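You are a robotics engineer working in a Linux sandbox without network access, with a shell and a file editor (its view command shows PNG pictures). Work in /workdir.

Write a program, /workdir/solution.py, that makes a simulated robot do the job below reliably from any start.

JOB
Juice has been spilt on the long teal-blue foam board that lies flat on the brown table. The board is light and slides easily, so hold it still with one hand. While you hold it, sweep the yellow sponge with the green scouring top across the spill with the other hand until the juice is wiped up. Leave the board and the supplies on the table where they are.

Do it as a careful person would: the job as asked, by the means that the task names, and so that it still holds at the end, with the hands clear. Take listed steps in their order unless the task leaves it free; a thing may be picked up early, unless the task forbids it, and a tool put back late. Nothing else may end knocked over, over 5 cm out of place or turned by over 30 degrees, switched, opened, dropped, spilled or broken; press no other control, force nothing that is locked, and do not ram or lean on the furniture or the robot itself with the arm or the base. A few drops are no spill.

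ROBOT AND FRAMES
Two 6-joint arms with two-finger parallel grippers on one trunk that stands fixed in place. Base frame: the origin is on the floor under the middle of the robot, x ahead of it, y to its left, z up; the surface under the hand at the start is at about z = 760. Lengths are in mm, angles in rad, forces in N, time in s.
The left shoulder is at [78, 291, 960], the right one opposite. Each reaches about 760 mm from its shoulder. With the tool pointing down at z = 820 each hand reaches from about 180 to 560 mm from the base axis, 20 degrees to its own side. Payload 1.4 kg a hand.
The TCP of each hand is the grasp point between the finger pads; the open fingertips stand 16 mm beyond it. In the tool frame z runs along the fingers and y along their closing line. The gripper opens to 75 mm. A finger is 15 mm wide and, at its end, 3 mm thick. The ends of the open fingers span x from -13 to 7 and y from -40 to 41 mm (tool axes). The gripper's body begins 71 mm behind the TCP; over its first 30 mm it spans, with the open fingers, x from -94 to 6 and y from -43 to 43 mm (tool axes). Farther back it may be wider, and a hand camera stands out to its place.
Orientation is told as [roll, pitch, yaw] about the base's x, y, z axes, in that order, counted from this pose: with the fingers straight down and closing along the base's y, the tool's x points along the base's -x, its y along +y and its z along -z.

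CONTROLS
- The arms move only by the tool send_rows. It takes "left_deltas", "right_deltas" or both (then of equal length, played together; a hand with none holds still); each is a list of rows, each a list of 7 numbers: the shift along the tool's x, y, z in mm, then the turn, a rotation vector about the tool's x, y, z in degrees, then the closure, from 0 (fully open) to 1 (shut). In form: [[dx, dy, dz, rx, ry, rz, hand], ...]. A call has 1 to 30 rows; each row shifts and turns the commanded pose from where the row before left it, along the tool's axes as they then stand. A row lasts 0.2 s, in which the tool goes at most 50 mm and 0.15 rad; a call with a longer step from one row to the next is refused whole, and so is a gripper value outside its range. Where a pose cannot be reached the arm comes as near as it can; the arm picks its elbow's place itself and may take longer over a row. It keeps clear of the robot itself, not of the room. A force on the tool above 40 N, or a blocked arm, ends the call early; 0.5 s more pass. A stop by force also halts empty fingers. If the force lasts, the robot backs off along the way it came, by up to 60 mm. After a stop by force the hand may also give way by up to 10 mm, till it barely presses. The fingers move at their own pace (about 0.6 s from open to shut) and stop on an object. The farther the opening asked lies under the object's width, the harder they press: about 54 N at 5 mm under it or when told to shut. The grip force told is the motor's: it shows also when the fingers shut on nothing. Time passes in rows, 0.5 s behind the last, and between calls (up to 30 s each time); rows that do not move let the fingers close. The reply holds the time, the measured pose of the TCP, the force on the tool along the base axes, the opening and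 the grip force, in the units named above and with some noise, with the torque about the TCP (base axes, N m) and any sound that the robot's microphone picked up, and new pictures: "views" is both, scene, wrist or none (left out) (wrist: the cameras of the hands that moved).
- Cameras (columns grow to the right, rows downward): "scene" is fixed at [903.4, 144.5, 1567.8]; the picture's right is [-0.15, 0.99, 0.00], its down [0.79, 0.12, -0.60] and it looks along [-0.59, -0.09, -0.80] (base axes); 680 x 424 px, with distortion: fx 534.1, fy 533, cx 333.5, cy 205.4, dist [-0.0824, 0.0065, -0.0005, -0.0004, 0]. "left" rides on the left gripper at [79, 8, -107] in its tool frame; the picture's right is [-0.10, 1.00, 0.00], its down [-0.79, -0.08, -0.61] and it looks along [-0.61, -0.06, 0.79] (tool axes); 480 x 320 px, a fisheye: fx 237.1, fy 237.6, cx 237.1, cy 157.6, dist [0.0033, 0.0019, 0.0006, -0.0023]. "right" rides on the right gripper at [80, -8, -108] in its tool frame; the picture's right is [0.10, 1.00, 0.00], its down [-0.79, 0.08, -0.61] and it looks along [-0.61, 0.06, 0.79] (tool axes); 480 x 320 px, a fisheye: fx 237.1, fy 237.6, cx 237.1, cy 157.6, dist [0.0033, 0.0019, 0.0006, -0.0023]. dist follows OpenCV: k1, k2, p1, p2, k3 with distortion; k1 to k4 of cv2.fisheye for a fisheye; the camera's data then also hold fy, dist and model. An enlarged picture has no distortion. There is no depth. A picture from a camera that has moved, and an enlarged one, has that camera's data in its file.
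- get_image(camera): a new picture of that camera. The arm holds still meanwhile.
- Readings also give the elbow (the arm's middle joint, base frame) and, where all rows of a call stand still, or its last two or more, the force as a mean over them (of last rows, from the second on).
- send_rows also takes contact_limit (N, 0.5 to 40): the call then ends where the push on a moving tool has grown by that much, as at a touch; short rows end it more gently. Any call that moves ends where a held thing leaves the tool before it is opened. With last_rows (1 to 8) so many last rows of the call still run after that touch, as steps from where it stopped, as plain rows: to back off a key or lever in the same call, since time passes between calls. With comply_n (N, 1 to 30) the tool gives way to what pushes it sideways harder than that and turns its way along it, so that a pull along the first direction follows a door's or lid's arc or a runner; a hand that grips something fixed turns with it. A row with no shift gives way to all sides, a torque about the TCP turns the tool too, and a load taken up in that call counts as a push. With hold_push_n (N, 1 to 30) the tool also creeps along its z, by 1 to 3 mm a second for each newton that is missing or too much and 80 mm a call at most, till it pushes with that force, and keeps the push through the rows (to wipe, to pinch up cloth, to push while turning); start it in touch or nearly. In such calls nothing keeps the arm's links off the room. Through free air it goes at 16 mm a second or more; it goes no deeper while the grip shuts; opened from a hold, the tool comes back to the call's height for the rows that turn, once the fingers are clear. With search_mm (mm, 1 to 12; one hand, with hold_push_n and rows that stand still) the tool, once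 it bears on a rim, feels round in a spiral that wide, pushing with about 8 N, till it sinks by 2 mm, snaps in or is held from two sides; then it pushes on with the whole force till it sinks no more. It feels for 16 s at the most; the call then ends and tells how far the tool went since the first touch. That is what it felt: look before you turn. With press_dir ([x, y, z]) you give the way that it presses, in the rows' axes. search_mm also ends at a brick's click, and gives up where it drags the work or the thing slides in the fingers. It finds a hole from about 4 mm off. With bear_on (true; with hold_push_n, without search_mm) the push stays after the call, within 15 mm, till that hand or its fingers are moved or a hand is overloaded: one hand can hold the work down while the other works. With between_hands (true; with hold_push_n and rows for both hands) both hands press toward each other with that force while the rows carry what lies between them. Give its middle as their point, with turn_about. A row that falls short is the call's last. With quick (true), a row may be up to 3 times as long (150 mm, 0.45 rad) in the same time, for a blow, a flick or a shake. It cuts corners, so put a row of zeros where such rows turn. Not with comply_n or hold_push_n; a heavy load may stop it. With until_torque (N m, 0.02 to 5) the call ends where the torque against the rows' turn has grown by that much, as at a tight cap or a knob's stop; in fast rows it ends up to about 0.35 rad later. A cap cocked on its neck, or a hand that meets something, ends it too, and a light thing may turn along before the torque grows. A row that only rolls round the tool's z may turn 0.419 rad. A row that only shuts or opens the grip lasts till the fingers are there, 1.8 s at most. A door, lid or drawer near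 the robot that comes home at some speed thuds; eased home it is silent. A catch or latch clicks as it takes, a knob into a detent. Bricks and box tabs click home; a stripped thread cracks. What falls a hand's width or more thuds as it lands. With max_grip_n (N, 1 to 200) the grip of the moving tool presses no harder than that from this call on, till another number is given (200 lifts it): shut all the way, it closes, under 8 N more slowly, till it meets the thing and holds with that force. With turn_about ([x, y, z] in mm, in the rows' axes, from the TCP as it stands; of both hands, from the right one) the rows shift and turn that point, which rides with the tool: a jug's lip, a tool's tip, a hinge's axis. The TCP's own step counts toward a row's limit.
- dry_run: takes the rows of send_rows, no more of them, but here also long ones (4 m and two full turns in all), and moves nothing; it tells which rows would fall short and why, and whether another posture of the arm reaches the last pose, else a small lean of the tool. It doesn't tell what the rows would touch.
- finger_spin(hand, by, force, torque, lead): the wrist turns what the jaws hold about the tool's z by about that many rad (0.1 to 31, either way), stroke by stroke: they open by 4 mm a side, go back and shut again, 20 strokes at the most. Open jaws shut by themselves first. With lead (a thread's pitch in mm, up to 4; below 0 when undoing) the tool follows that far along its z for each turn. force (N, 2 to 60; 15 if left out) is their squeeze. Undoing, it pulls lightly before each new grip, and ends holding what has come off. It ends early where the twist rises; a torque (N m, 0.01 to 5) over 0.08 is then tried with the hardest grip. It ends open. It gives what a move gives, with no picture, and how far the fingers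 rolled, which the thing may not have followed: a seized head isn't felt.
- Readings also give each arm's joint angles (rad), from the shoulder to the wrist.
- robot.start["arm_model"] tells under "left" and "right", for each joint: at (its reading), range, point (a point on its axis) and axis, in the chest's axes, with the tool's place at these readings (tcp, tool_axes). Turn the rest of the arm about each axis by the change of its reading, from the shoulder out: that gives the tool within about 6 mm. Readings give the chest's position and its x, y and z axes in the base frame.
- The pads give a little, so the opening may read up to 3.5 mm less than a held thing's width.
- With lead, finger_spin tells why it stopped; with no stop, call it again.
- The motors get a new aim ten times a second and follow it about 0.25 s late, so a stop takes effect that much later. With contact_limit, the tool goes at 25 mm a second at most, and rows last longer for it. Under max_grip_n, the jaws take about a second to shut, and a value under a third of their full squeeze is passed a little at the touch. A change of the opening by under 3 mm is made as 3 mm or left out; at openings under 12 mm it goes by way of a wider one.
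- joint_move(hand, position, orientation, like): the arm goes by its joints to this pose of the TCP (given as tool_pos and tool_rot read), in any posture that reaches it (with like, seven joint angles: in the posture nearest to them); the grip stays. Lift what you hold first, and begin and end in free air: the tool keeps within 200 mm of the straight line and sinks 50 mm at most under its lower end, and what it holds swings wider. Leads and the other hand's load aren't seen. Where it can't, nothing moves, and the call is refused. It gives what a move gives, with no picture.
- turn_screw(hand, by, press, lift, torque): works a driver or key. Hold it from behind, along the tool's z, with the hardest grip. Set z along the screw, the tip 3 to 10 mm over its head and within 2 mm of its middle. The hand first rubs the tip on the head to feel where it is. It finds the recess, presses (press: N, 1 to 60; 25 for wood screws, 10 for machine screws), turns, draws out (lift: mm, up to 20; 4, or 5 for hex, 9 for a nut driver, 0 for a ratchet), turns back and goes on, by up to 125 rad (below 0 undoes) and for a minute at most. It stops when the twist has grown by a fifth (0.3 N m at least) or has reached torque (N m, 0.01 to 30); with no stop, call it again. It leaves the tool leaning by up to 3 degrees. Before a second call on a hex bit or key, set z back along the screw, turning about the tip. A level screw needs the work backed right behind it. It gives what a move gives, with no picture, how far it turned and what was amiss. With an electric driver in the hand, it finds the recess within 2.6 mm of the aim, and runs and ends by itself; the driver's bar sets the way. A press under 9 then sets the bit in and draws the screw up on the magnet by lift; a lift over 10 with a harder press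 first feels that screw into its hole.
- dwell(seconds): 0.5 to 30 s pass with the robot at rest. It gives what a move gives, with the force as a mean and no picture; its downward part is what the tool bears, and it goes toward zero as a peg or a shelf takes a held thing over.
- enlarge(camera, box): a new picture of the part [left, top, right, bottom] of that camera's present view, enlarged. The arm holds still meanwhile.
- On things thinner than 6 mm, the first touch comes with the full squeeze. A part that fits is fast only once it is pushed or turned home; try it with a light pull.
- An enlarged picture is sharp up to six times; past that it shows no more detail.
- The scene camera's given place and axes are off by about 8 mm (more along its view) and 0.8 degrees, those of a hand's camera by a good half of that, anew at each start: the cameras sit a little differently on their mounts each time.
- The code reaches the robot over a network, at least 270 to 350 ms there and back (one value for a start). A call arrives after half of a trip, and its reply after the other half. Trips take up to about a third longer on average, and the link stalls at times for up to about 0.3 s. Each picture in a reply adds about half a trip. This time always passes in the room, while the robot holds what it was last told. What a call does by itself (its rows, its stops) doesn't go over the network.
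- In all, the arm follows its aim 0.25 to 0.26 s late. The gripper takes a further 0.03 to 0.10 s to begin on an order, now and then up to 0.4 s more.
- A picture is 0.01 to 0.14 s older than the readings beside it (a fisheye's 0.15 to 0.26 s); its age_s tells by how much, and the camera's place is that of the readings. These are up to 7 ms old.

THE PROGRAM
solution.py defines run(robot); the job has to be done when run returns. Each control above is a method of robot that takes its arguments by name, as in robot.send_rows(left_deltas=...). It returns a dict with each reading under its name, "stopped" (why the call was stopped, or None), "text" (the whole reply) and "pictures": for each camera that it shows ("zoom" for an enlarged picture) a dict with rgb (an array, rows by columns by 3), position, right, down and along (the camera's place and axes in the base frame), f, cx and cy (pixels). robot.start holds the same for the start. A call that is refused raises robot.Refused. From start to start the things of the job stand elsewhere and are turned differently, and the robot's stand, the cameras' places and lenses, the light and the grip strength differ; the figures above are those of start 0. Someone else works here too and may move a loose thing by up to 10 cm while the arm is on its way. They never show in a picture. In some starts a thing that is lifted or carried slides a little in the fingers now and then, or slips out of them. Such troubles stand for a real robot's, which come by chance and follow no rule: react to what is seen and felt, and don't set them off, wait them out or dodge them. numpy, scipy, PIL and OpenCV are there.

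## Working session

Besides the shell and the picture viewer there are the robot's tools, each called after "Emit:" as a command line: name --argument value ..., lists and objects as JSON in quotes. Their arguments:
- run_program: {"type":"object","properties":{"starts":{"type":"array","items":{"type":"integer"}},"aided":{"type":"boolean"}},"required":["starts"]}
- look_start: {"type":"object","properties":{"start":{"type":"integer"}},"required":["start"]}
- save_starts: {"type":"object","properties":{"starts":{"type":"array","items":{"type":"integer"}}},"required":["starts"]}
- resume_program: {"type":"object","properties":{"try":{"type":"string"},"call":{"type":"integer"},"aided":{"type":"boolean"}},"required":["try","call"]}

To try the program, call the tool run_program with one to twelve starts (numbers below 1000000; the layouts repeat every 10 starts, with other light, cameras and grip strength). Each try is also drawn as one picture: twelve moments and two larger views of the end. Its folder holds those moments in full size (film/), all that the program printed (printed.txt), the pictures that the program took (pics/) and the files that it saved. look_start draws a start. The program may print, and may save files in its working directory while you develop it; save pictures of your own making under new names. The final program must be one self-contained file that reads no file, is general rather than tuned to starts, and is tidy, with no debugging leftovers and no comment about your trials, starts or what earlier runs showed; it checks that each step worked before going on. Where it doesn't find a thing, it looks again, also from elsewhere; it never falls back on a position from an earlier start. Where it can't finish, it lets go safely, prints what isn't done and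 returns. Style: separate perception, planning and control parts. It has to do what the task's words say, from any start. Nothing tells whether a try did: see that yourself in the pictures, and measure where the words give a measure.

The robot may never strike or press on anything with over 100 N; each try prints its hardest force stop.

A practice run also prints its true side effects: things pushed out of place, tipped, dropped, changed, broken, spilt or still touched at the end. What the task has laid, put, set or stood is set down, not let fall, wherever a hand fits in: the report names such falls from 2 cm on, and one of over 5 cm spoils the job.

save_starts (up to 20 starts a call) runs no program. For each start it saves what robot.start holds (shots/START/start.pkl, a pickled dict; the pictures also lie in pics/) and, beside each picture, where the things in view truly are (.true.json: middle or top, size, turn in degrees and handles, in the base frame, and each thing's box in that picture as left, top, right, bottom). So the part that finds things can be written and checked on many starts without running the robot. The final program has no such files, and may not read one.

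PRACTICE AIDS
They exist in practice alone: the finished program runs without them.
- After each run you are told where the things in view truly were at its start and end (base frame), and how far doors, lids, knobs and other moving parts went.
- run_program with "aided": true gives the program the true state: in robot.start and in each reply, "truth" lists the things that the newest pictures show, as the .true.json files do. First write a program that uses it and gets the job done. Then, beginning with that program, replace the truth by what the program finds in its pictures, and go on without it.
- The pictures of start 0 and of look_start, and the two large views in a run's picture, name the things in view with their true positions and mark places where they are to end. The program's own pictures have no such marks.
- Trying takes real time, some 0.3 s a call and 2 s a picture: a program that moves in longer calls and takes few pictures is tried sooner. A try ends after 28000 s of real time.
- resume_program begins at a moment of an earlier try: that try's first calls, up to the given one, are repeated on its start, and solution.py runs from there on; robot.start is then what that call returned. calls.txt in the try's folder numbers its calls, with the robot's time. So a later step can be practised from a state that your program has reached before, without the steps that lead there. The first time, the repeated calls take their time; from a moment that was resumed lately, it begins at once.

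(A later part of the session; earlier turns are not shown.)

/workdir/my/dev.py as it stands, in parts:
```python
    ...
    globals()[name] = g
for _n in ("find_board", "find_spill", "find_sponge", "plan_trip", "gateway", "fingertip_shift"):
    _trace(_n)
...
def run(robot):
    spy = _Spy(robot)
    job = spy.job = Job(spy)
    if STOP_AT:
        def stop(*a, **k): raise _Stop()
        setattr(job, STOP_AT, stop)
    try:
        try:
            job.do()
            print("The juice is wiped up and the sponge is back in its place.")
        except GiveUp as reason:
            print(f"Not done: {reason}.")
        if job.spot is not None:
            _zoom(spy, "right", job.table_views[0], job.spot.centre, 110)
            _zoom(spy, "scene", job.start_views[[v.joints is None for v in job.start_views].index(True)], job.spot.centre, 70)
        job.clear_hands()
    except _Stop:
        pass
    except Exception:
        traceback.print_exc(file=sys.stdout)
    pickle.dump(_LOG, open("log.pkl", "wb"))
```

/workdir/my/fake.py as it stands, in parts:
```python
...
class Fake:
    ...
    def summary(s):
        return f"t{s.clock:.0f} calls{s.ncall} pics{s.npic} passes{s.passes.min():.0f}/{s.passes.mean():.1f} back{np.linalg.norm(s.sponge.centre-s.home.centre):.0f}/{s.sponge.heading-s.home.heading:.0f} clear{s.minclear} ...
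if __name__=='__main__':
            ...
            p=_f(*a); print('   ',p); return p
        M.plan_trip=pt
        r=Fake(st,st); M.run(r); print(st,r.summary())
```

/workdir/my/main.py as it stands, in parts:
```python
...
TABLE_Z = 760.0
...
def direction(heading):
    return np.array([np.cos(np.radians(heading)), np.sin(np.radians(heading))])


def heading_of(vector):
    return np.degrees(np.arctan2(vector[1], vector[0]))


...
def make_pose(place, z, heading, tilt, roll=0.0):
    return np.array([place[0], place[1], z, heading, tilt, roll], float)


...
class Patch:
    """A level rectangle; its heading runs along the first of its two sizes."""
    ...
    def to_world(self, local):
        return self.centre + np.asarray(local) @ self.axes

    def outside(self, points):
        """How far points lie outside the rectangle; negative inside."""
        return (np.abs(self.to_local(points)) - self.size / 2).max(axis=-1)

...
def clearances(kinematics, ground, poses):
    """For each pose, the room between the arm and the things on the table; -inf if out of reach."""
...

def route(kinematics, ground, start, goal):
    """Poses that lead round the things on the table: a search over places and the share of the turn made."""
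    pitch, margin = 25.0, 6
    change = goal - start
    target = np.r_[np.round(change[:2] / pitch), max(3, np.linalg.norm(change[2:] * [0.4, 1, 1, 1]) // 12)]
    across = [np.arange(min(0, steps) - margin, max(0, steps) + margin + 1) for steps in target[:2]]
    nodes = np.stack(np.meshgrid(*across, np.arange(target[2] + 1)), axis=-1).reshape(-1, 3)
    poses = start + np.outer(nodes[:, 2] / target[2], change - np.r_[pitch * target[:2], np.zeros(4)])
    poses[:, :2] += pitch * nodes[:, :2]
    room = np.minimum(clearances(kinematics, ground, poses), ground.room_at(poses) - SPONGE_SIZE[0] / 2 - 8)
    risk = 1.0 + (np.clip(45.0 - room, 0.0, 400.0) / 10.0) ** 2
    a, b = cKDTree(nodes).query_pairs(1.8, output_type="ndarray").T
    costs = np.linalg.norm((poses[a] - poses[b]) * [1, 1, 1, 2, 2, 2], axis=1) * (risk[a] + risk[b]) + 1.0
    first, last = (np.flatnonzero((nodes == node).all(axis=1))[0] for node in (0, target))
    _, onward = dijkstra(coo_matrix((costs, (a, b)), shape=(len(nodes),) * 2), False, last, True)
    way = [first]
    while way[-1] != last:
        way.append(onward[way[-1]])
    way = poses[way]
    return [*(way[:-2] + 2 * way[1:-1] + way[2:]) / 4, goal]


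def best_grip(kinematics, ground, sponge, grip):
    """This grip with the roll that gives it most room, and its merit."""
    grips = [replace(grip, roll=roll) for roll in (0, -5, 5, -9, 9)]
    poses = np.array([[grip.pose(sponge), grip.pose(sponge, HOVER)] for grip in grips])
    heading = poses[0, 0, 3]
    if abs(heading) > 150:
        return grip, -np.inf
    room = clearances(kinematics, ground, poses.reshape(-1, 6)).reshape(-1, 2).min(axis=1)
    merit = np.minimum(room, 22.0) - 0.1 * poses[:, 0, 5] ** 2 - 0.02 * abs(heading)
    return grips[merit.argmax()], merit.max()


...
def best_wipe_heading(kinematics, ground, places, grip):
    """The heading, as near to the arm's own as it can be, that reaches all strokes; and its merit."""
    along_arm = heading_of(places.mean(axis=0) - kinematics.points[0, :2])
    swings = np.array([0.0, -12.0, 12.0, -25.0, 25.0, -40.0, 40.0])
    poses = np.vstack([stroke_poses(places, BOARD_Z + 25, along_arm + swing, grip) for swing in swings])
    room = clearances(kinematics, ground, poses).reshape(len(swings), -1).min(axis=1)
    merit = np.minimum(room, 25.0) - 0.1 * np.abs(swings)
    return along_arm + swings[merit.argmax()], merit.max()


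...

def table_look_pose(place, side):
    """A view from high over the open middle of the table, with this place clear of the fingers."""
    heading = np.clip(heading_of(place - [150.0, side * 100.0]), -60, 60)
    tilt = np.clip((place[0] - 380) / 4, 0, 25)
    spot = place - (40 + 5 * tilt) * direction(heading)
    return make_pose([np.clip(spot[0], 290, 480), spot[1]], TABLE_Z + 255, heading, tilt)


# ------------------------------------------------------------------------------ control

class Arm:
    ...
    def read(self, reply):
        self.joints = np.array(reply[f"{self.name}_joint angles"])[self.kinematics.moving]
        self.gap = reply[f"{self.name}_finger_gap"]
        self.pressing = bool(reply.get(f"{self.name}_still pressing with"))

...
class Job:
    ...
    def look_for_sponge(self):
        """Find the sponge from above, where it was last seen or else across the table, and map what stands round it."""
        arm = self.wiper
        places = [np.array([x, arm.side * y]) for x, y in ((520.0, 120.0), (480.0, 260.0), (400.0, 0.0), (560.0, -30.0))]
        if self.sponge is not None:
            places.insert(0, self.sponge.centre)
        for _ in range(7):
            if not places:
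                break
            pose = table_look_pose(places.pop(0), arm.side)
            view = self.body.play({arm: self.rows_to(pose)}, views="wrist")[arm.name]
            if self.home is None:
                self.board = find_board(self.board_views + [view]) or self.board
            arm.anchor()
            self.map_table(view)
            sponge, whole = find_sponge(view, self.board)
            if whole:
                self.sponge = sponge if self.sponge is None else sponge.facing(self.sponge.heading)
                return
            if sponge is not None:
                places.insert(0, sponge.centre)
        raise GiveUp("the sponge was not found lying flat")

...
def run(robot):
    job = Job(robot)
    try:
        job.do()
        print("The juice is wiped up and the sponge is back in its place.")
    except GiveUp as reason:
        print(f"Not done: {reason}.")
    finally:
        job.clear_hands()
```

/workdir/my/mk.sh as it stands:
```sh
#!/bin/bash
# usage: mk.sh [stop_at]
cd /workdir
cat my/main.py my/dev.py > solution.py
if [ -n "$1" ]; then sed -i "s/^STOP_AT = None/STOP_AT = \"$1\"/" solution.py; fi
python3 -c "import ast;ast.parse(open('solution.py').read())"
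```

```bash
cd /workdir/my; python3 - <<'E'
s=open('main.py').read()
def rep(a,b):
    global s
    assert s.count(a)==1,a
    s=s.replace(a,b)
rep('''def route(''','''def cramp(room, ample):
    """A cost that grows steeply as the room shrinks below what is ample."""
    return np.maximum(0.0, ample - room) ** 2


def route(''')
rep("risk = 1.0 + (np.clip(45.0 - room, 0.0, 400.0) / 10.0) ** 2","risk = 1.0 + np.minimum(cramp(room, 45.0) / 100, 1000.0)")
rep("merit = np.minimum(room, 22.0) - 0.1 * poses[:, 0, 5] ** 2","merit = -cramp(room, 28.0) / 30 - 0.1 * poses[:, 0, 5] ** 2")
rep("merit = np.minimum(room, 25.0) - 0.1 * np.abs(swings)","merit = -cramp(room, 28.0) / 30 - 0.1 * np.abs(swings)")
open('main.py','w').write(s)
d=open('dev.py').read()
d=d.replace('"gateway", "fingertip_shift"','"fingertip_column"')
d=d.replace('job.table_views[0]','job.table_views[-1]').replace('job.start_views[[v.joints is None for v in job.start_views].index(True)]','job.survey_views[[v.joints is None for v in job.survey_views].index(True)]')
open('dev.py','w').write(d)
E
cat > fd.py <<'E'
import sys,main as M,fake,numpy as np,io,contextlib
np.set_printoptions(precision=0,suppress=True,linewidth=200)
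def free(r,P):
    C=P.to_world(np.array([[a,b] for a in (-1,0,1) for b in (-1,0,1)])*P.size/2)
    return min(pt.outside(C).min() for pt,_,_ in r.obst)>10 and (r.board.outside(C).min()>5)
for k in range(int(sys.argv[1]),int(sys.argv[2])):
    rng=np.random.default_rng(k); st=k%20; kind=(k//20+k)%3; r=fake.Fake(st,k)
    if kind==0:
        while True:
            sh=M.direction(rng.uniform(0,360))*rng.uniform(40,100); tu=rng.uniform(-25,25)
            if free(r,M.Patch(r.sponge.centre+sh,r.sponge.heading+tu,r.sponge.size)): break
        r.move=(rng.choice([110,200,300]),sh,tu); d=f'move {r.move}'
    elif kind==1: r.slip=int(rng.integers(5,120)); d=f'slip {r.slip}'
    else: r.boardmove=(rng.choice([830,900]),np.array([rng.uniform(-30,30),rng.uniform(-40,90)])); d=f'board {r.boardmove}'
    o=io.StringIO()
    with contextlib.redirect_stdout(o): M.run(r)
    print(k,st,d.replace('np.float64','').replace('np.int64',''),'\n   ',o.getvalue().replace('\n',' / '),'\n   ',r.summary(),flush=True)
E
cd /workdir; export OMP_NUM_THREADS=1 OPENBLAS_NUM_THREADS=1; (python3 my/fd.py 0 15 > /tmp/f1.txt 2>&1 & python3 my/fd.py 15 30 > /tmp/f2.txt 2>&1; wait); cat /tmp/f1.txt /tmp/f2.txt | sed 's/The juice is wiped up and the sponge is back in its place./OK/'
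```

```text
0 0 move ((110), array([-37., -43.]), -22.951323803190267) 
    Trying again: the sponge is no longer where it was seen / OK /  
    t78 calls25 pics18 passes4/6.0 back1/0 clear(38, 'obst0 ball10 right call22') arms73 trunk(33, 'l', 1, 16) ['moved', 'grip [-9. -1.] -0 z29', 'release -3']
1 1 slip 59 
    Trying again: left the tool / OK /  
    t111 calls34 pics23 passes6/8.4 back3/3 clear(19, 'obst4 ball4 right call32') arms70 trunk(-28, 'r', 20, 16) ['grip [-12.   0.] 0 z30', 'slip from 2', 'short 3 right [ 347.   40. 1015.]', 'short 3 right [ 347.   40. 1015.]', 'short 3 right [ 347.   40. 1015.]', 'grip [-10.   0.] 0 z30', 'release -3']
2 2 board ((900), array([-12.,  66.])) 
    OK /  
    t79 calls20 pics15 passes4/6.0 back2/1 clear(11, 'obst0 sponge call12') arms95 trunk(20, 'r', 5, 16) ['grip [-27.  -2.] 0 z33', 'release -3']
3 3 move ((300), array([47., 28.]), 15.063723260319847) 
    OK /  
    t70 calls20 pics15 passes2/5.9 back3/0 clear(46, 'obst8 sponge call16') arms61 trunk(19, 'r', 5, 16) ['moved', 'grip [-14.  -6.] 0 z31', 'release -3']
4 4 slip 88 
    Trying again: left the tool / OK /  
    t103 calls32 pics20 passes9/11.0 back1/1 clear(9, 'obst0 ball10 right call29') arms92 trunk(6, 'r', 17, 16) ['grip [-26.  -1.] 0 z32', 'slip from 2', 'short 8 right [ 377.   76. 1011.]', 'short 8 right [ 377.   76. 1011.]', 'short 8 right [ 377.   76. 1011.]', 'grip [-25.  -1.] -0 z31', 'release -3']
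5 5 board ((900), array([18., 27.])) 
    OK /  
    t66 calls20 pics15 passes4/6.0 back1/0 clear(38, 'obst4 ball11 right call18') arms63 trunk(34, 'r', 5, 16) ['grip [-10.   0.] -0 z32', 'release -3']
6 6 move ((200), array([-70.,  70.]), 6.637813630357304) 
    Trying again: the sponge is no longer where it was seen / OK /  
    t88 calls24 pics17 passes4/6.0 back2/0 clear(32, 'obst4 ball4 right call6') arms65 trunk(7, 'r', 5, 16) ['moved', 'grip [-9. -2.] -0 z26', 'release -3']
7 7 slip 113 
    Trying again: left the tool / OK /  
    t89 calls29 pics20 passes4/5.9 back1/0 clear(22, 'obst4 ball15 right call7') arms51 trunk(-12, 'r', 1, 5) ['grip [-3.  4.] -0 z31', 'slip from 18', 'grip [-4.  5.] -0 z30', 'release -3']
8 8 board ((900), array([29.,  1.])) 
    OK /  
    t63 calls20 pics15 passes4/6.0 back0/-0 clear(39, 'obst0 ball4 right call15') arms60 trunk(31, 'l', 1, 16) ['grip [-11.   1.] -0 z30', 'release -3']
9 9 move ((300), array([ 39., -42.]), 5.157407502578092) 
    OK /  
    t66 calls20 pics15 passes4/6.0 back5/1 clear(11, 'obst7 sponge call16') arms75 trunk(1, 'l', 1, 11) ['moved', 'grip [-15.  -0.] -1 z26', 'release -3']
10 10 slip 94 
    Trying again: left the tool / OK /  
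    t104 calls32 pics20 passes7/11.1 back0/1 clear(16, 'obst0 ball10 right call29') arms95 trunk(-24, 'r', 18, 16) ['grip [-25.  -0.] -1 z27', 'slip from 2', 'short 3 right [ 348.  -13. 1010.]', 'short 3 right [ 348.  -13. 1010.]', 'short 3 right [ 348.  -13. 1010.]', 'grip [-25.  -1.] -0 z27', 'release -3']
11 11 board ((830), array([-0., 38.])) 
    Trying again: the board has been moved / OK /  
    t91 calls28 pics20 passes4/5.8 back1/0 clear(5, 'obst4 ball4 right call14') arms61 trunk(5, 'r', 22, 16) ['grip [-9. -1.] -0 z27', 'release -3']
12 12 move ((110), array([-1., 97.]), -15.533980773011935) 
    Trying again: the sponge is no longer where it was seen / Not done: the sponge lies where it cannot be gripped for the job. /  
    t27 calls10 pics10 passes0/0.0 back0/0 clear(78, 'obst9 ball10 left call2') arms130 trunk(21, 'r', 5, 16) ['moved']
13 13 slip 108 
    Trying again: left the tool / OK /  
    t112 calls32 pics20 passes7/11.9 back1/0 clear(28, 'obst4 ball4 right call30') arms67 trunk(-7, 'l', 1, 5) ['grip [-10.  -7.] 0 z32', 'slip from 2', 'grip [-10.  -7.] 0 z33', 'release -3']
14 14 board ((830), array([-8., 51.])) 
    Trying again: the board has been moved / OK /  
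    t79 calls27 pics20 passes4/5.8 back2/1 clear(8, 'obst0 ball10 right call24') arms67 trunk(9, 'r', 21, 16) ['grip [-29.   4.] -0 z32', 'release -3']
15 15 move ((110), array([-31., -83.]), -7.779662110357165) 
    Trying again: the sponge is no longer where it was seen / OK /  
    t81 calls24 pics17 passes4/5.9 back1/0 clear(-17, 'obst4 ball5 right call11') arms47 trunk(21, 'r', 9, 16) ['moved', 'grip [-3. -4.] -0 z28', 'release -3']
16 16 slip 66 
    Trying again: left the tool / Trying again: a hand did not get where it was sent / Trying again: a hand did not get where it was sent / Trying again: a hand did not get where it was sent / Trying again: a hand did not get where it was sent / Trying again: a hand did not get where it was sent / Trying again: a hand did not get where it was sent / Trying again: a hand did not get where it was sent / Trying again: a hand did not get where it was sent / Trying again: a hand did not get where it was sent / Not done: the juice is not seen to be wiped up. /  
    t102 calls34 pics21 passes2/2.0 back286/120 clear(15, 'obst4 ball4 right call10') arms66 trunk(-9, 'r', 1, 11) ['grip [-7.  2.] -0 z27', 'slip from 2', 'short 11 right [ 358.   88. 1018.]', 'short 11 right [ 358.   88. 1018.]', 'short 11 right [ 358.   88. 1018.]', 'short 4 right [ 361.   90. 1023.]', 'short 4 right [ 361.   90. 1023.]', 'short 4 right [ 361.   90. 1023.]', 'short 4 right [ 361.   90. 1023.]', 'short 4 right [ 361.   90. 1023.]', 'short 4 right [ 361.   90. 1023.]', 'short 4 right [ 361.   90. 1023.]', 'short 4 right [ 300.   12. 1001.]', 'short 11 right [ 359.   87. 1018.]', 'short 11 right [ 359.   87. 1018.]', 'short 11 right [ 359.   87. 1018.]', 'short 4 right [ 361.   90. 1023.]', 'short 4 right [ 361.   90. 1023.]', 'short 4 right [ 361.   90.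 1023.]', 'short 4 right [ 361.   90. 1023.]', 'short 4 right [ 361.   90. 1023.]', 'short 4 right [ 361.   90. 1023.]', 'short 4 right [ 361.   90. 1023.]', 'short 4 right [ 300.   12. 1001.]', 'short 11 right [ 359.   87. 1018.]', 'short 11 right [ 359.   87. 1018.]', 'short 11 right [ 359.   87. 1018.]', 'short 4 right [ 361.   90. 1023.]', 'short 4 right [ 361.   90. 1023.]', 'short 4 right [ 361.   90. 1023.]', 'short 4 right [ 361.   90. 1023.]', 'short 4 right [ 361.   90. 1023.]', 'short 4 right [ 361.   90. 1023.]', 'short 4 right [ 361.   90. 1023.]', 'short 4 right [ 300.   12. 1001.]', 'short 11 right [ 359.   87. 1018.]', 'short 11 right [ 359.   87. 1018.]', 'short 11 right [ 359.   87. 1018.]', 'short 4 right [ 361.   90. 1023.]', 'short 4 right [ 361.   90. 1023.]', 'short 4 right [ 361.   90. 1023.]', 'short 4 right [ 361.   90. 1023.]', 'short 4 right [ 361.   90. 1023.]', 'short 4 right [ 361.   90. 1023.]', 'short 4 right [ 361.   90. 1023.]', 'short 4 right [ 300.   12. 1001.]', 'short 11 right [ 359.   87. 1018.]', 'short 11 right [ 359.   87. 1018.]', 'short 11 right [ 359.   87. 1018.]', 'short 4 right [ 361.   90. 1023.]', 'short 4 right [ 361.   90. 1023.]', 'short 4 right [ 361.   90. 1023.]', 'short 4 right [ 361.   90. 1023.]', 'short 4 right [ 361.   90. 1023.]', 'short 4 right [ 361.   90. 1023.]', 'short 4 right [ 361.   90. 1023.]', 'short 4 right [ 300.   12. 1001.]', 'short 11 right [ 359.   87. 1018.]', 'short 11 right [ 359.   87. 1018.]', 'short 11 right [ 359.   87. 1018.]', 'short 4 right [ 361.   90. 1023.]', 'short 4 right [ 361.   90. 1023.]', 'short 4 right [ 361.   90. 1023.]', 'short 4 right [ 361.   90. 1023.]', 'short 4 right [ 361.   90. 1023.]', 'short 4 right [ 361.   90. 1023.]', 'short 4 right [ 361.   90. 1023.]', 'short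 4 right [ 300.   12. 1001.]', 'short 11 right [ 359.   87. 1018.]', 'short 11 right [ 359.   87. 1018.]', 'short 11 right [ 359.   87. 1018.]', 'short 4 right [ 361.   90. 1023.]', 'short 4 right [ 361.   90. 1023.]', 'short 4 right [ 361.   90. 1023.]', 'short 4 right [ 361.   90. 1023.]', 'short 4 right [ 361.   90. 1023.]', 'short 4 right [ 361.   90. 1023.]', 'short 4 right [ 361.   90. 1023.]', 'short 4 right [ 300.   12. 1001.]', 'short 11 right [ 359.   87. 1018.]', 'short 11 right [ 359.   87. 1018.]', 'short 11 right [ 359.   87. 1018.]', 'short 4 right [ 361.   90. 1023.]', 'short 4 right [ 361.   90. 1023.]', 'short 4 right [ 361.   90. 1023.]', 'short 4 right [ 361.   90. 1023.]', 'short 4 right [ 361.   90. 1023.]', 'short 4 right [ 361.   90. 1023.]', 'short 4 right [ 361.   90. 1023.]', 'short 4 right [ 300.   12. 1001.]', 'short 11 right [ 359.   87. 1018.]', 'short 11 right [ 359.   87. 1018.]', 'short 11 right [ 359.   87. 1018.]', 'short 4 right [ 361.   90. 1023.]', 'short 4 right [ 361.   90. 1023.]', 'short 4 right [ 361.   90. 1023.]', 'short 4 right [ 361.   90. 1023.]', 'short 4 right [ 361.   90. 1023.]', 'short 4 right [ 361.   90. 1023.]', 'short 4 right [ 361.   90. 1023.]', 'short 4 right [ 361.   90. 1023.]', 'short 4 right [ 361.   90. 1023.]', 'short 4 right [ 361.   90. 1023.]', 'short 4 right [ 361.   90. 1023.]', 'short 4 right [ 361.   90. 1023.]', 'short 4 right [ 361.   90. 1023.]', 'short 4 right [ 361.   90. 1023.]', 'short 4 right [ 361.   90. 1023.]', 'short 4 right [ 361.   90. 1023.]']
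17 17 board ((900), array([-20.,  33.])) 
    OK /  
    t73 calls20 pics15 passes6/6.0 back1/0 clear(-4, 'obst4 ball15 right call18') arms64 trunk(25, 'r', 5, 5) ['grip [-11.  -1.] -0 z32', 'release -3']
18 18 move ((200), array([-46., -59.]), -1.2319515135031978) 
    Trying again: the sponge is no longer where it was seen / OK /  
    t75 calls24 pics17 passes4/6.0 back1/0 clear(39, 'obst4 ball5 right call12') arms61 trunk(39, 'r', 9, 16) ['moved', 'grip [-12.  -3.] -0 z28', 'release -3']
19 19 slip 72 
    Trying again: left the tool / OK /  
    t99 calls31 pics20 passes6/10.0 back0/0 clear(12, 'obst0 ball10 right call28') arms85 trunk(-1, 'r', 17, 16) ['grip [-26.  -2.] -0 z29', 'slip from 2', 'grip [-26.  -2.] -0 z29', 'release -3']
20 0 move ((110), array([-64.,  -9.]), -21.418022639766754) 
    Trying again: the sponge is no longer where it was seen / OK /  
    t78 calls25 pics18 passes6/6.0 back4/2 clear(19, 'obst0 ball10 right call22') arms89 trunk(5, 'r', 19, 16) ['moved', 'grip [-15.   1.] -0 z31', 'release -3']
21 1 slip 39 
    Trying again: left the tool / OK /  
    t94 calls30 pics20 passes5/6.9 back1/0 clear(20, 'obst4 ball4 right call10') arms63 trunk(-3, 'r', 16, 16) ['grip [-12.   2.] -0 z29', 'slip from 2', 'grip [-16.   2.] -0 z29', 'release -3']
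22 2 board ((900), array([-18., -28.])) 
    OK /  
    t71 calls20 pics15 passes4/5.9 back3/0 clear(60, 'obst8 sponge call16') arms60 trunk(22, 'r', 5, 16) ['grip [-9.  0.] 0 z28', 'release -3']
23 3 move ((200), array([60., 52.]), 17.672855298258035) 
    Trying again: the sponge is no longer where it was seen / OK /  
    t79 calls24 pics17 passes6/6.0 back1/0 clear(48, 'obst8 sponge call22') arms63 trunk(12, 'r', 5, 16) ['moved', 'grip [-10.  -0.] -0 z29', 'release -3']
24 4 slip 49 
    Trying again: left the tool / OK /  
    t97 calls31 pics20 passes6/7.9 back0/1 clear(12, 'obst0 ball10 right call28') arms88 trunk(-9, 'r', 16, 16) ['grip [-26.   2.] -1 z29', 'slip from 2', 'short 3 right [ 358.  -48. 1003.]', 'short 3 right [ 358.  -48. 1003.]', 'short 3 right [ 358.  -48. 1003.]', 'grip [-25.   2.] -1 z29', 'release -3']
25 5 board ((900), array([-30., -12.])) 
    OK /  
    t67 calls20 pics15 passes4/6.0 back1/0 clear(37, 'obst4 ball11 right call18') arms60 trunk(26, 'r', 5, 16) ['grip [-10.  -0.] -0 z31', 'release -3']
26 6 move ((200), array([-54.,   3.]), -21.619612090383693) 
    Trying again: the sponge is no longer where it was seen / OK /  
    t83 calls24 pics17 passes4/6.0 back1/1 clear(-45, 'obst4 ball15 right call10') arms62 trunk(2, 'r', 5, 16) ['moved', 'grip [11. -3.] -0 z27', 'release -3']
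27 7 slip 5 
    Trying again: left the tool / OK /  
    t90 calls29 pics20 passes4/6.0 back0/1 clear(13, 'obst4 ball2 right call16') arms66 trunk(-11, 'r', 1, 11) ['grip [-7. -1.] 0 z33', 'slip from 8', 'grip [-7. -1.] 0 z33', 'release -3']
28 8 board ((900), array([23., 60.])) 
    OK /  
    t64 calls20 pics15 passes4/5.8 back1/-0 clear(18, 'obst9 ball10 left call2') arms81 trunk(30, 'l', 1, 16) ['grip [-11.  -3.] 1 z29', 'release -3']
29 9 move ((110), array([-49.,  39.]), -23.827402332999924) 
    Trying again: the sponge is no longer where it was seen / OK /  
    t80 calls25 pics18 passes4/6.0 back2/0 clear(5, 'obst0 ball10 right call22') arms90 trunk(2, 'l', 1, 5) ['moved', 'grip [-25.  -5.] 1 z28', 'release -3']
```

```bash
cd /workdir/my; python3 - <<'E'
s=open('main.py').read()
a=s.index('def table_look_pose'); b=s.index('# ------------------------------------------------------------------------------ control')
s=s[:a]+'''def table_look_pose(kinematics, ground, place):
    """A view from above with this place clear of the fingers, as high and wide as the arm has room for."""
    along_arm = heading_of(place - kinematics.points[0, :2])
    poses, costs = [], []
    for height, tilt, swing in product((255, 205, 155), (25, 12, 0), (0, -20, 20)):
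        heading = along_arm + swing
        behind = (height + 50) * np.tan(np.radians(tilt + 19)) - 80 - 1.6 * tilt
        poses.append(make_pose(place - behind * direction(heading), TABLE_Z + height, heading, tilt))
        costs.append(0.1 * abs(heading) - 0.1 * height - 0.2 * tilt)
    return poses[np.argmin(cramp(clearances(kinematics, ground, np.array(poses)), 35.0) / 30 + costs)]


'''+s[b:]
x="pose = table_look_pose(places.pop(0), arm.side)"
assert x in s
s=s.replace(x,"pose = table_look_pose(arm.kinematics, self.ground, places.pop(0))")
open('main.py','w').write(s)
f=open('fake.py').read()
f=f.replace("{s.events}","{s.events[:8]}").replace("        M.plan_trip=pt","        M.plan_trip=pt\n        def tl(*a,_f=M.__dict__.setdefault('_tl',M.table_look_pose)):\n            p=_f(*a); print('    look',p.round()); return p\n        M.table_look_pose=tl")
open('fake.py','w').write(f)
E
cd /workdir; export OMP_NUM_THREADS=1 OPENBLAS_NUM_THREADS=1; (python3 my/fake.py 10 11 12 13 14 15 16 17 18 19 > /tmp/f1.txt 2>&1 & (for k in 1 4 10 16 19 24; do python3 my/fd.py $k $((k+1)); done) > /tmp/f2.txt 2>&1; wait); cat /tmp/f1.txt /tmp/f2.txt | sed 's/The juice is wiped up and the sponge is back in its place./OK/; s/np.float64//g' | grep -v '^OK'
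```

```text
    look [ 432.  -85. 1015.    2.   25.    0.]
    Plan(take=Grip(flip=0.0, tilt=42, roll=9, behind=22.5), wipe_heading=(35.749961662351375), leave=Grip(flip=0.0, tilt=42, roll=9, behind=22.5))
10 t66 calls20 pics15 passes4/5.9 back1/1 clear(16, 'obst0 ball10 right call17') arms95 trunk(-1, 'r', 14, 16) ['grip [-25.  -1.] -1 z27', 'release -3']
    look [ 340. -212. 1015.  -14.   25.    0.]
    Plan(take=Grip(flip=0.0, tilt=34, roll=-5, behind=8.5), wipe_heading=(46.296410095373055), leave=Grip(flip=0.0, tilt=34, roll=-5, behind=8.5))
11 t70 calls20 pics15 passes4/5.8 back1/1 clear(18, 'obst4 ball4 right call18') arms70 trunk(8, 'r', 14, 16) ['grip [-8. -1.] 0 z28', 'release -3']
    look [ 382. -133. 1015.   -2.   25.    0.]
    Plan(take=Grip(flip=0.0, tilt=34, roll=0, behind=8.5), wipe_heading=(45.53502585704687), leave=Grip(flip=0.0, tilt=34, roll=0, behind=8.5))
12 t72 calls20 pics15 passes4/6.0 back1/0 clear(55, 'obst8 sponge call16') arms70 trunk(9, 'r', 5, 16) ['grip [-15.  -2.] -0 z30', 'release -3']
    look [ 349. -260. 1015.    8.   25.    0.]
    Plan(take=Grip(flip=0.0, tilt=30, roll=0, behind=7.5), wipe_heading=(41.160226033920495), leave=Grip(flip=0.0, tilt=30, roll=0, behind=7.5))
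13 t74 calls20 pics15 passes6/6.0 back1/0 clear(29, 'obst4 ball4 right call16') arms63 trunk(-7, 'l', 1, 5) ['grip [-12.  -7.] 0 z32', 'release -3']
    look [ 442.  -46. 1015.    6.   25.    0.]
    Plan(take=Grip(flip=0.0, tilt=42, roll=9, behind=22.5), wipe_heading=(43.239235136578735), leave=Grip(flip=0.0, tilt=42, roll=9, behind=22.5))
14 t66 calls20 pics15 passes4/5.8 back1/1 clear(14, 'obst0 ball10 right call17') arms87 trunk(11, 'r', 14, 16) ['grip [-31.   4.] -0 z31', 'release -3']
    look [ 398. -140. 1015.   -4.   25.    0.]
    Plan(take=Grip(flip=0.0, tilt=30, roll=0, behind=7.5), wipe_heading=(37.014231256644095), leave=Grip(flip=0.0, tilt=30, roll=0, behind=7.5))
15 t67 calls20 pics15 passes4/6.0 back1/0 clear(37, 'obst4 ball11 right call6') arms63 trunk(29, 'r', 5, 16) ['grip [-7. -4.] -0 z29', 'release -3']
    look [ 313. -245. 1015.   12.   25.    0.]
    Plan(take=Grip(flip=0.0, tilt=34, roll=0, behind=8.5), wipe_heading=(51.77399296878706), leave=Grip(flip=0.0, tilt=34, roll=0, behind=8.5))
16 t79 calls21 pics15 passes4/5.8 back1/0 clear(22, 'obst4 ball4 right call18') arms74 trunk(-9, 'r', 1, 11) ['grip [-9.  2.] -0 z28', 'release -3']
    look [ 321. -248. 1015.   11.   25.    0.]
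    Plan(take=Grip(flip=0.0, tilt=24, roll=-5, behind=18.0), wipe_heading=(42.38035115715787), leave=Grip(flip=0.0, tilt=24, roll=-5, behind=18.0))
17 t65 calls20 pics15 passes6/6.0 back1/1 clear(9, 'obst4 ball15 right call6') arms67 trunk(13, 'r', 5, 16) ['grip [-22.  -1.] -0 z32', 'release -3']
    look [ 399. -102. 1015.    2.   25.    0.]
    Plan(take=Grip(flip=0.0, tilt=30, roll=0, behind=7.5), wipe_heading=(41.377177740502376), leave=Grip(flip=0.0, tilt=30, roll=0, behind=7.5))
18 t64 calls20 pics15 passes4/6.0 back0/-0 clear(59, 'obst0 sponge call12') arms61 trunk(31, 'r', 5, 16) ['grip [-12.  -3.] -0 z28', 'release -3']
    look [ 473.  -77. 1015.    1.   25.    0.]
    Plan(take=Grip(flip=0.0, tilt=42, roll=9, behind=22.5), wipe_heading=(33.6813518566511), leave=Grip(flip=0.0, tilt=42, roll=9, behind=22.5))
19 t65 calls20 pics15 passes4/6.0 back1/1 clear(20, 'obst0 ball10 right call17') arms86 trunk(32, 'r', 1, 5) ['grip [-27.  -2.] -0 z29', 'release -3']
1 1 slip 59 
    Trying again: left the tool / OK /  
    t100 calls31 pics20 passes6/8.7 back2/3 clear(22, 'obst4 ball4 right call12') arms63 trunk(-24, 'r', 15, 16) ['grip [-13.   0.] 0 z30', 'slip from 2', 'grip [-9.  0.] 0 z30', 'release -3']
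4 4 slip 88 
    Trying again: left the tool / OK /  
    t105 calls32 pics20 passes9/11.0 back1/0 clear(10, 'obst0 ball10 right call29') arms83 trunk(0, 'r', 18, 16) ['grip [-26.  -1.] 0 z32', 'slip from 2', 'grip [-13.  -1.] -0 z31', 'release -3']
10 10 slip 94 
    Trying again: left the tool / OK /  
    t105 calls32 pics20 passes7/11.1 back1/1 clear(10, 'obst0 ball10 right call29') arms95 trunk(-21, 'r', 18, 16) ['grip [-25.  -1.] -1 z27', 'slip from 2', 'grip [-26.  -1.] -0 z27', 'release -3']
16 16 slip 66 
    Trying again: left the tool / OK /  
    t109 calls32 pics20 passes6/7.8 back0/1 clear(22, 'obst4 ball4 right call10') arms74 trunk(-35, 'r', 17, 16) ['grip [-9.  2.] -0 z28', 'slip from 2', 'grip [-9.  2.] 0 z28', 'release -3']
19 19 slip 72 
    Trying again: left the tool / OK /  
    t100 calls31 pics20 passes6/10.0 back2/1 clear(12, 'obst0 ball10 right call28') arms85 trunk(0, 'r', 19, 16) ['grip [-27.  -2.] -0 z29', 'slip from 2', 'grip [-26.  -3.] -0 z29', 'release -3']
24 4 slip 49 
    Trying again: left the tool / OK /  
    t96 calls31 pics20 passes6/7.9 back1/0 clear(5, 'obst0 ball10 right call29') arms65 trunk(-15, 'r', 16, 16) ['grip [-13.   2.] -1 z29', 'slip from 2', 'grip [-9.  2.] -1 z29', 'release -3']
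```

```bash
cd /workdir; cp my/main.py my/main_v2.py; my/mk.sh
```

```text
(no output)
```

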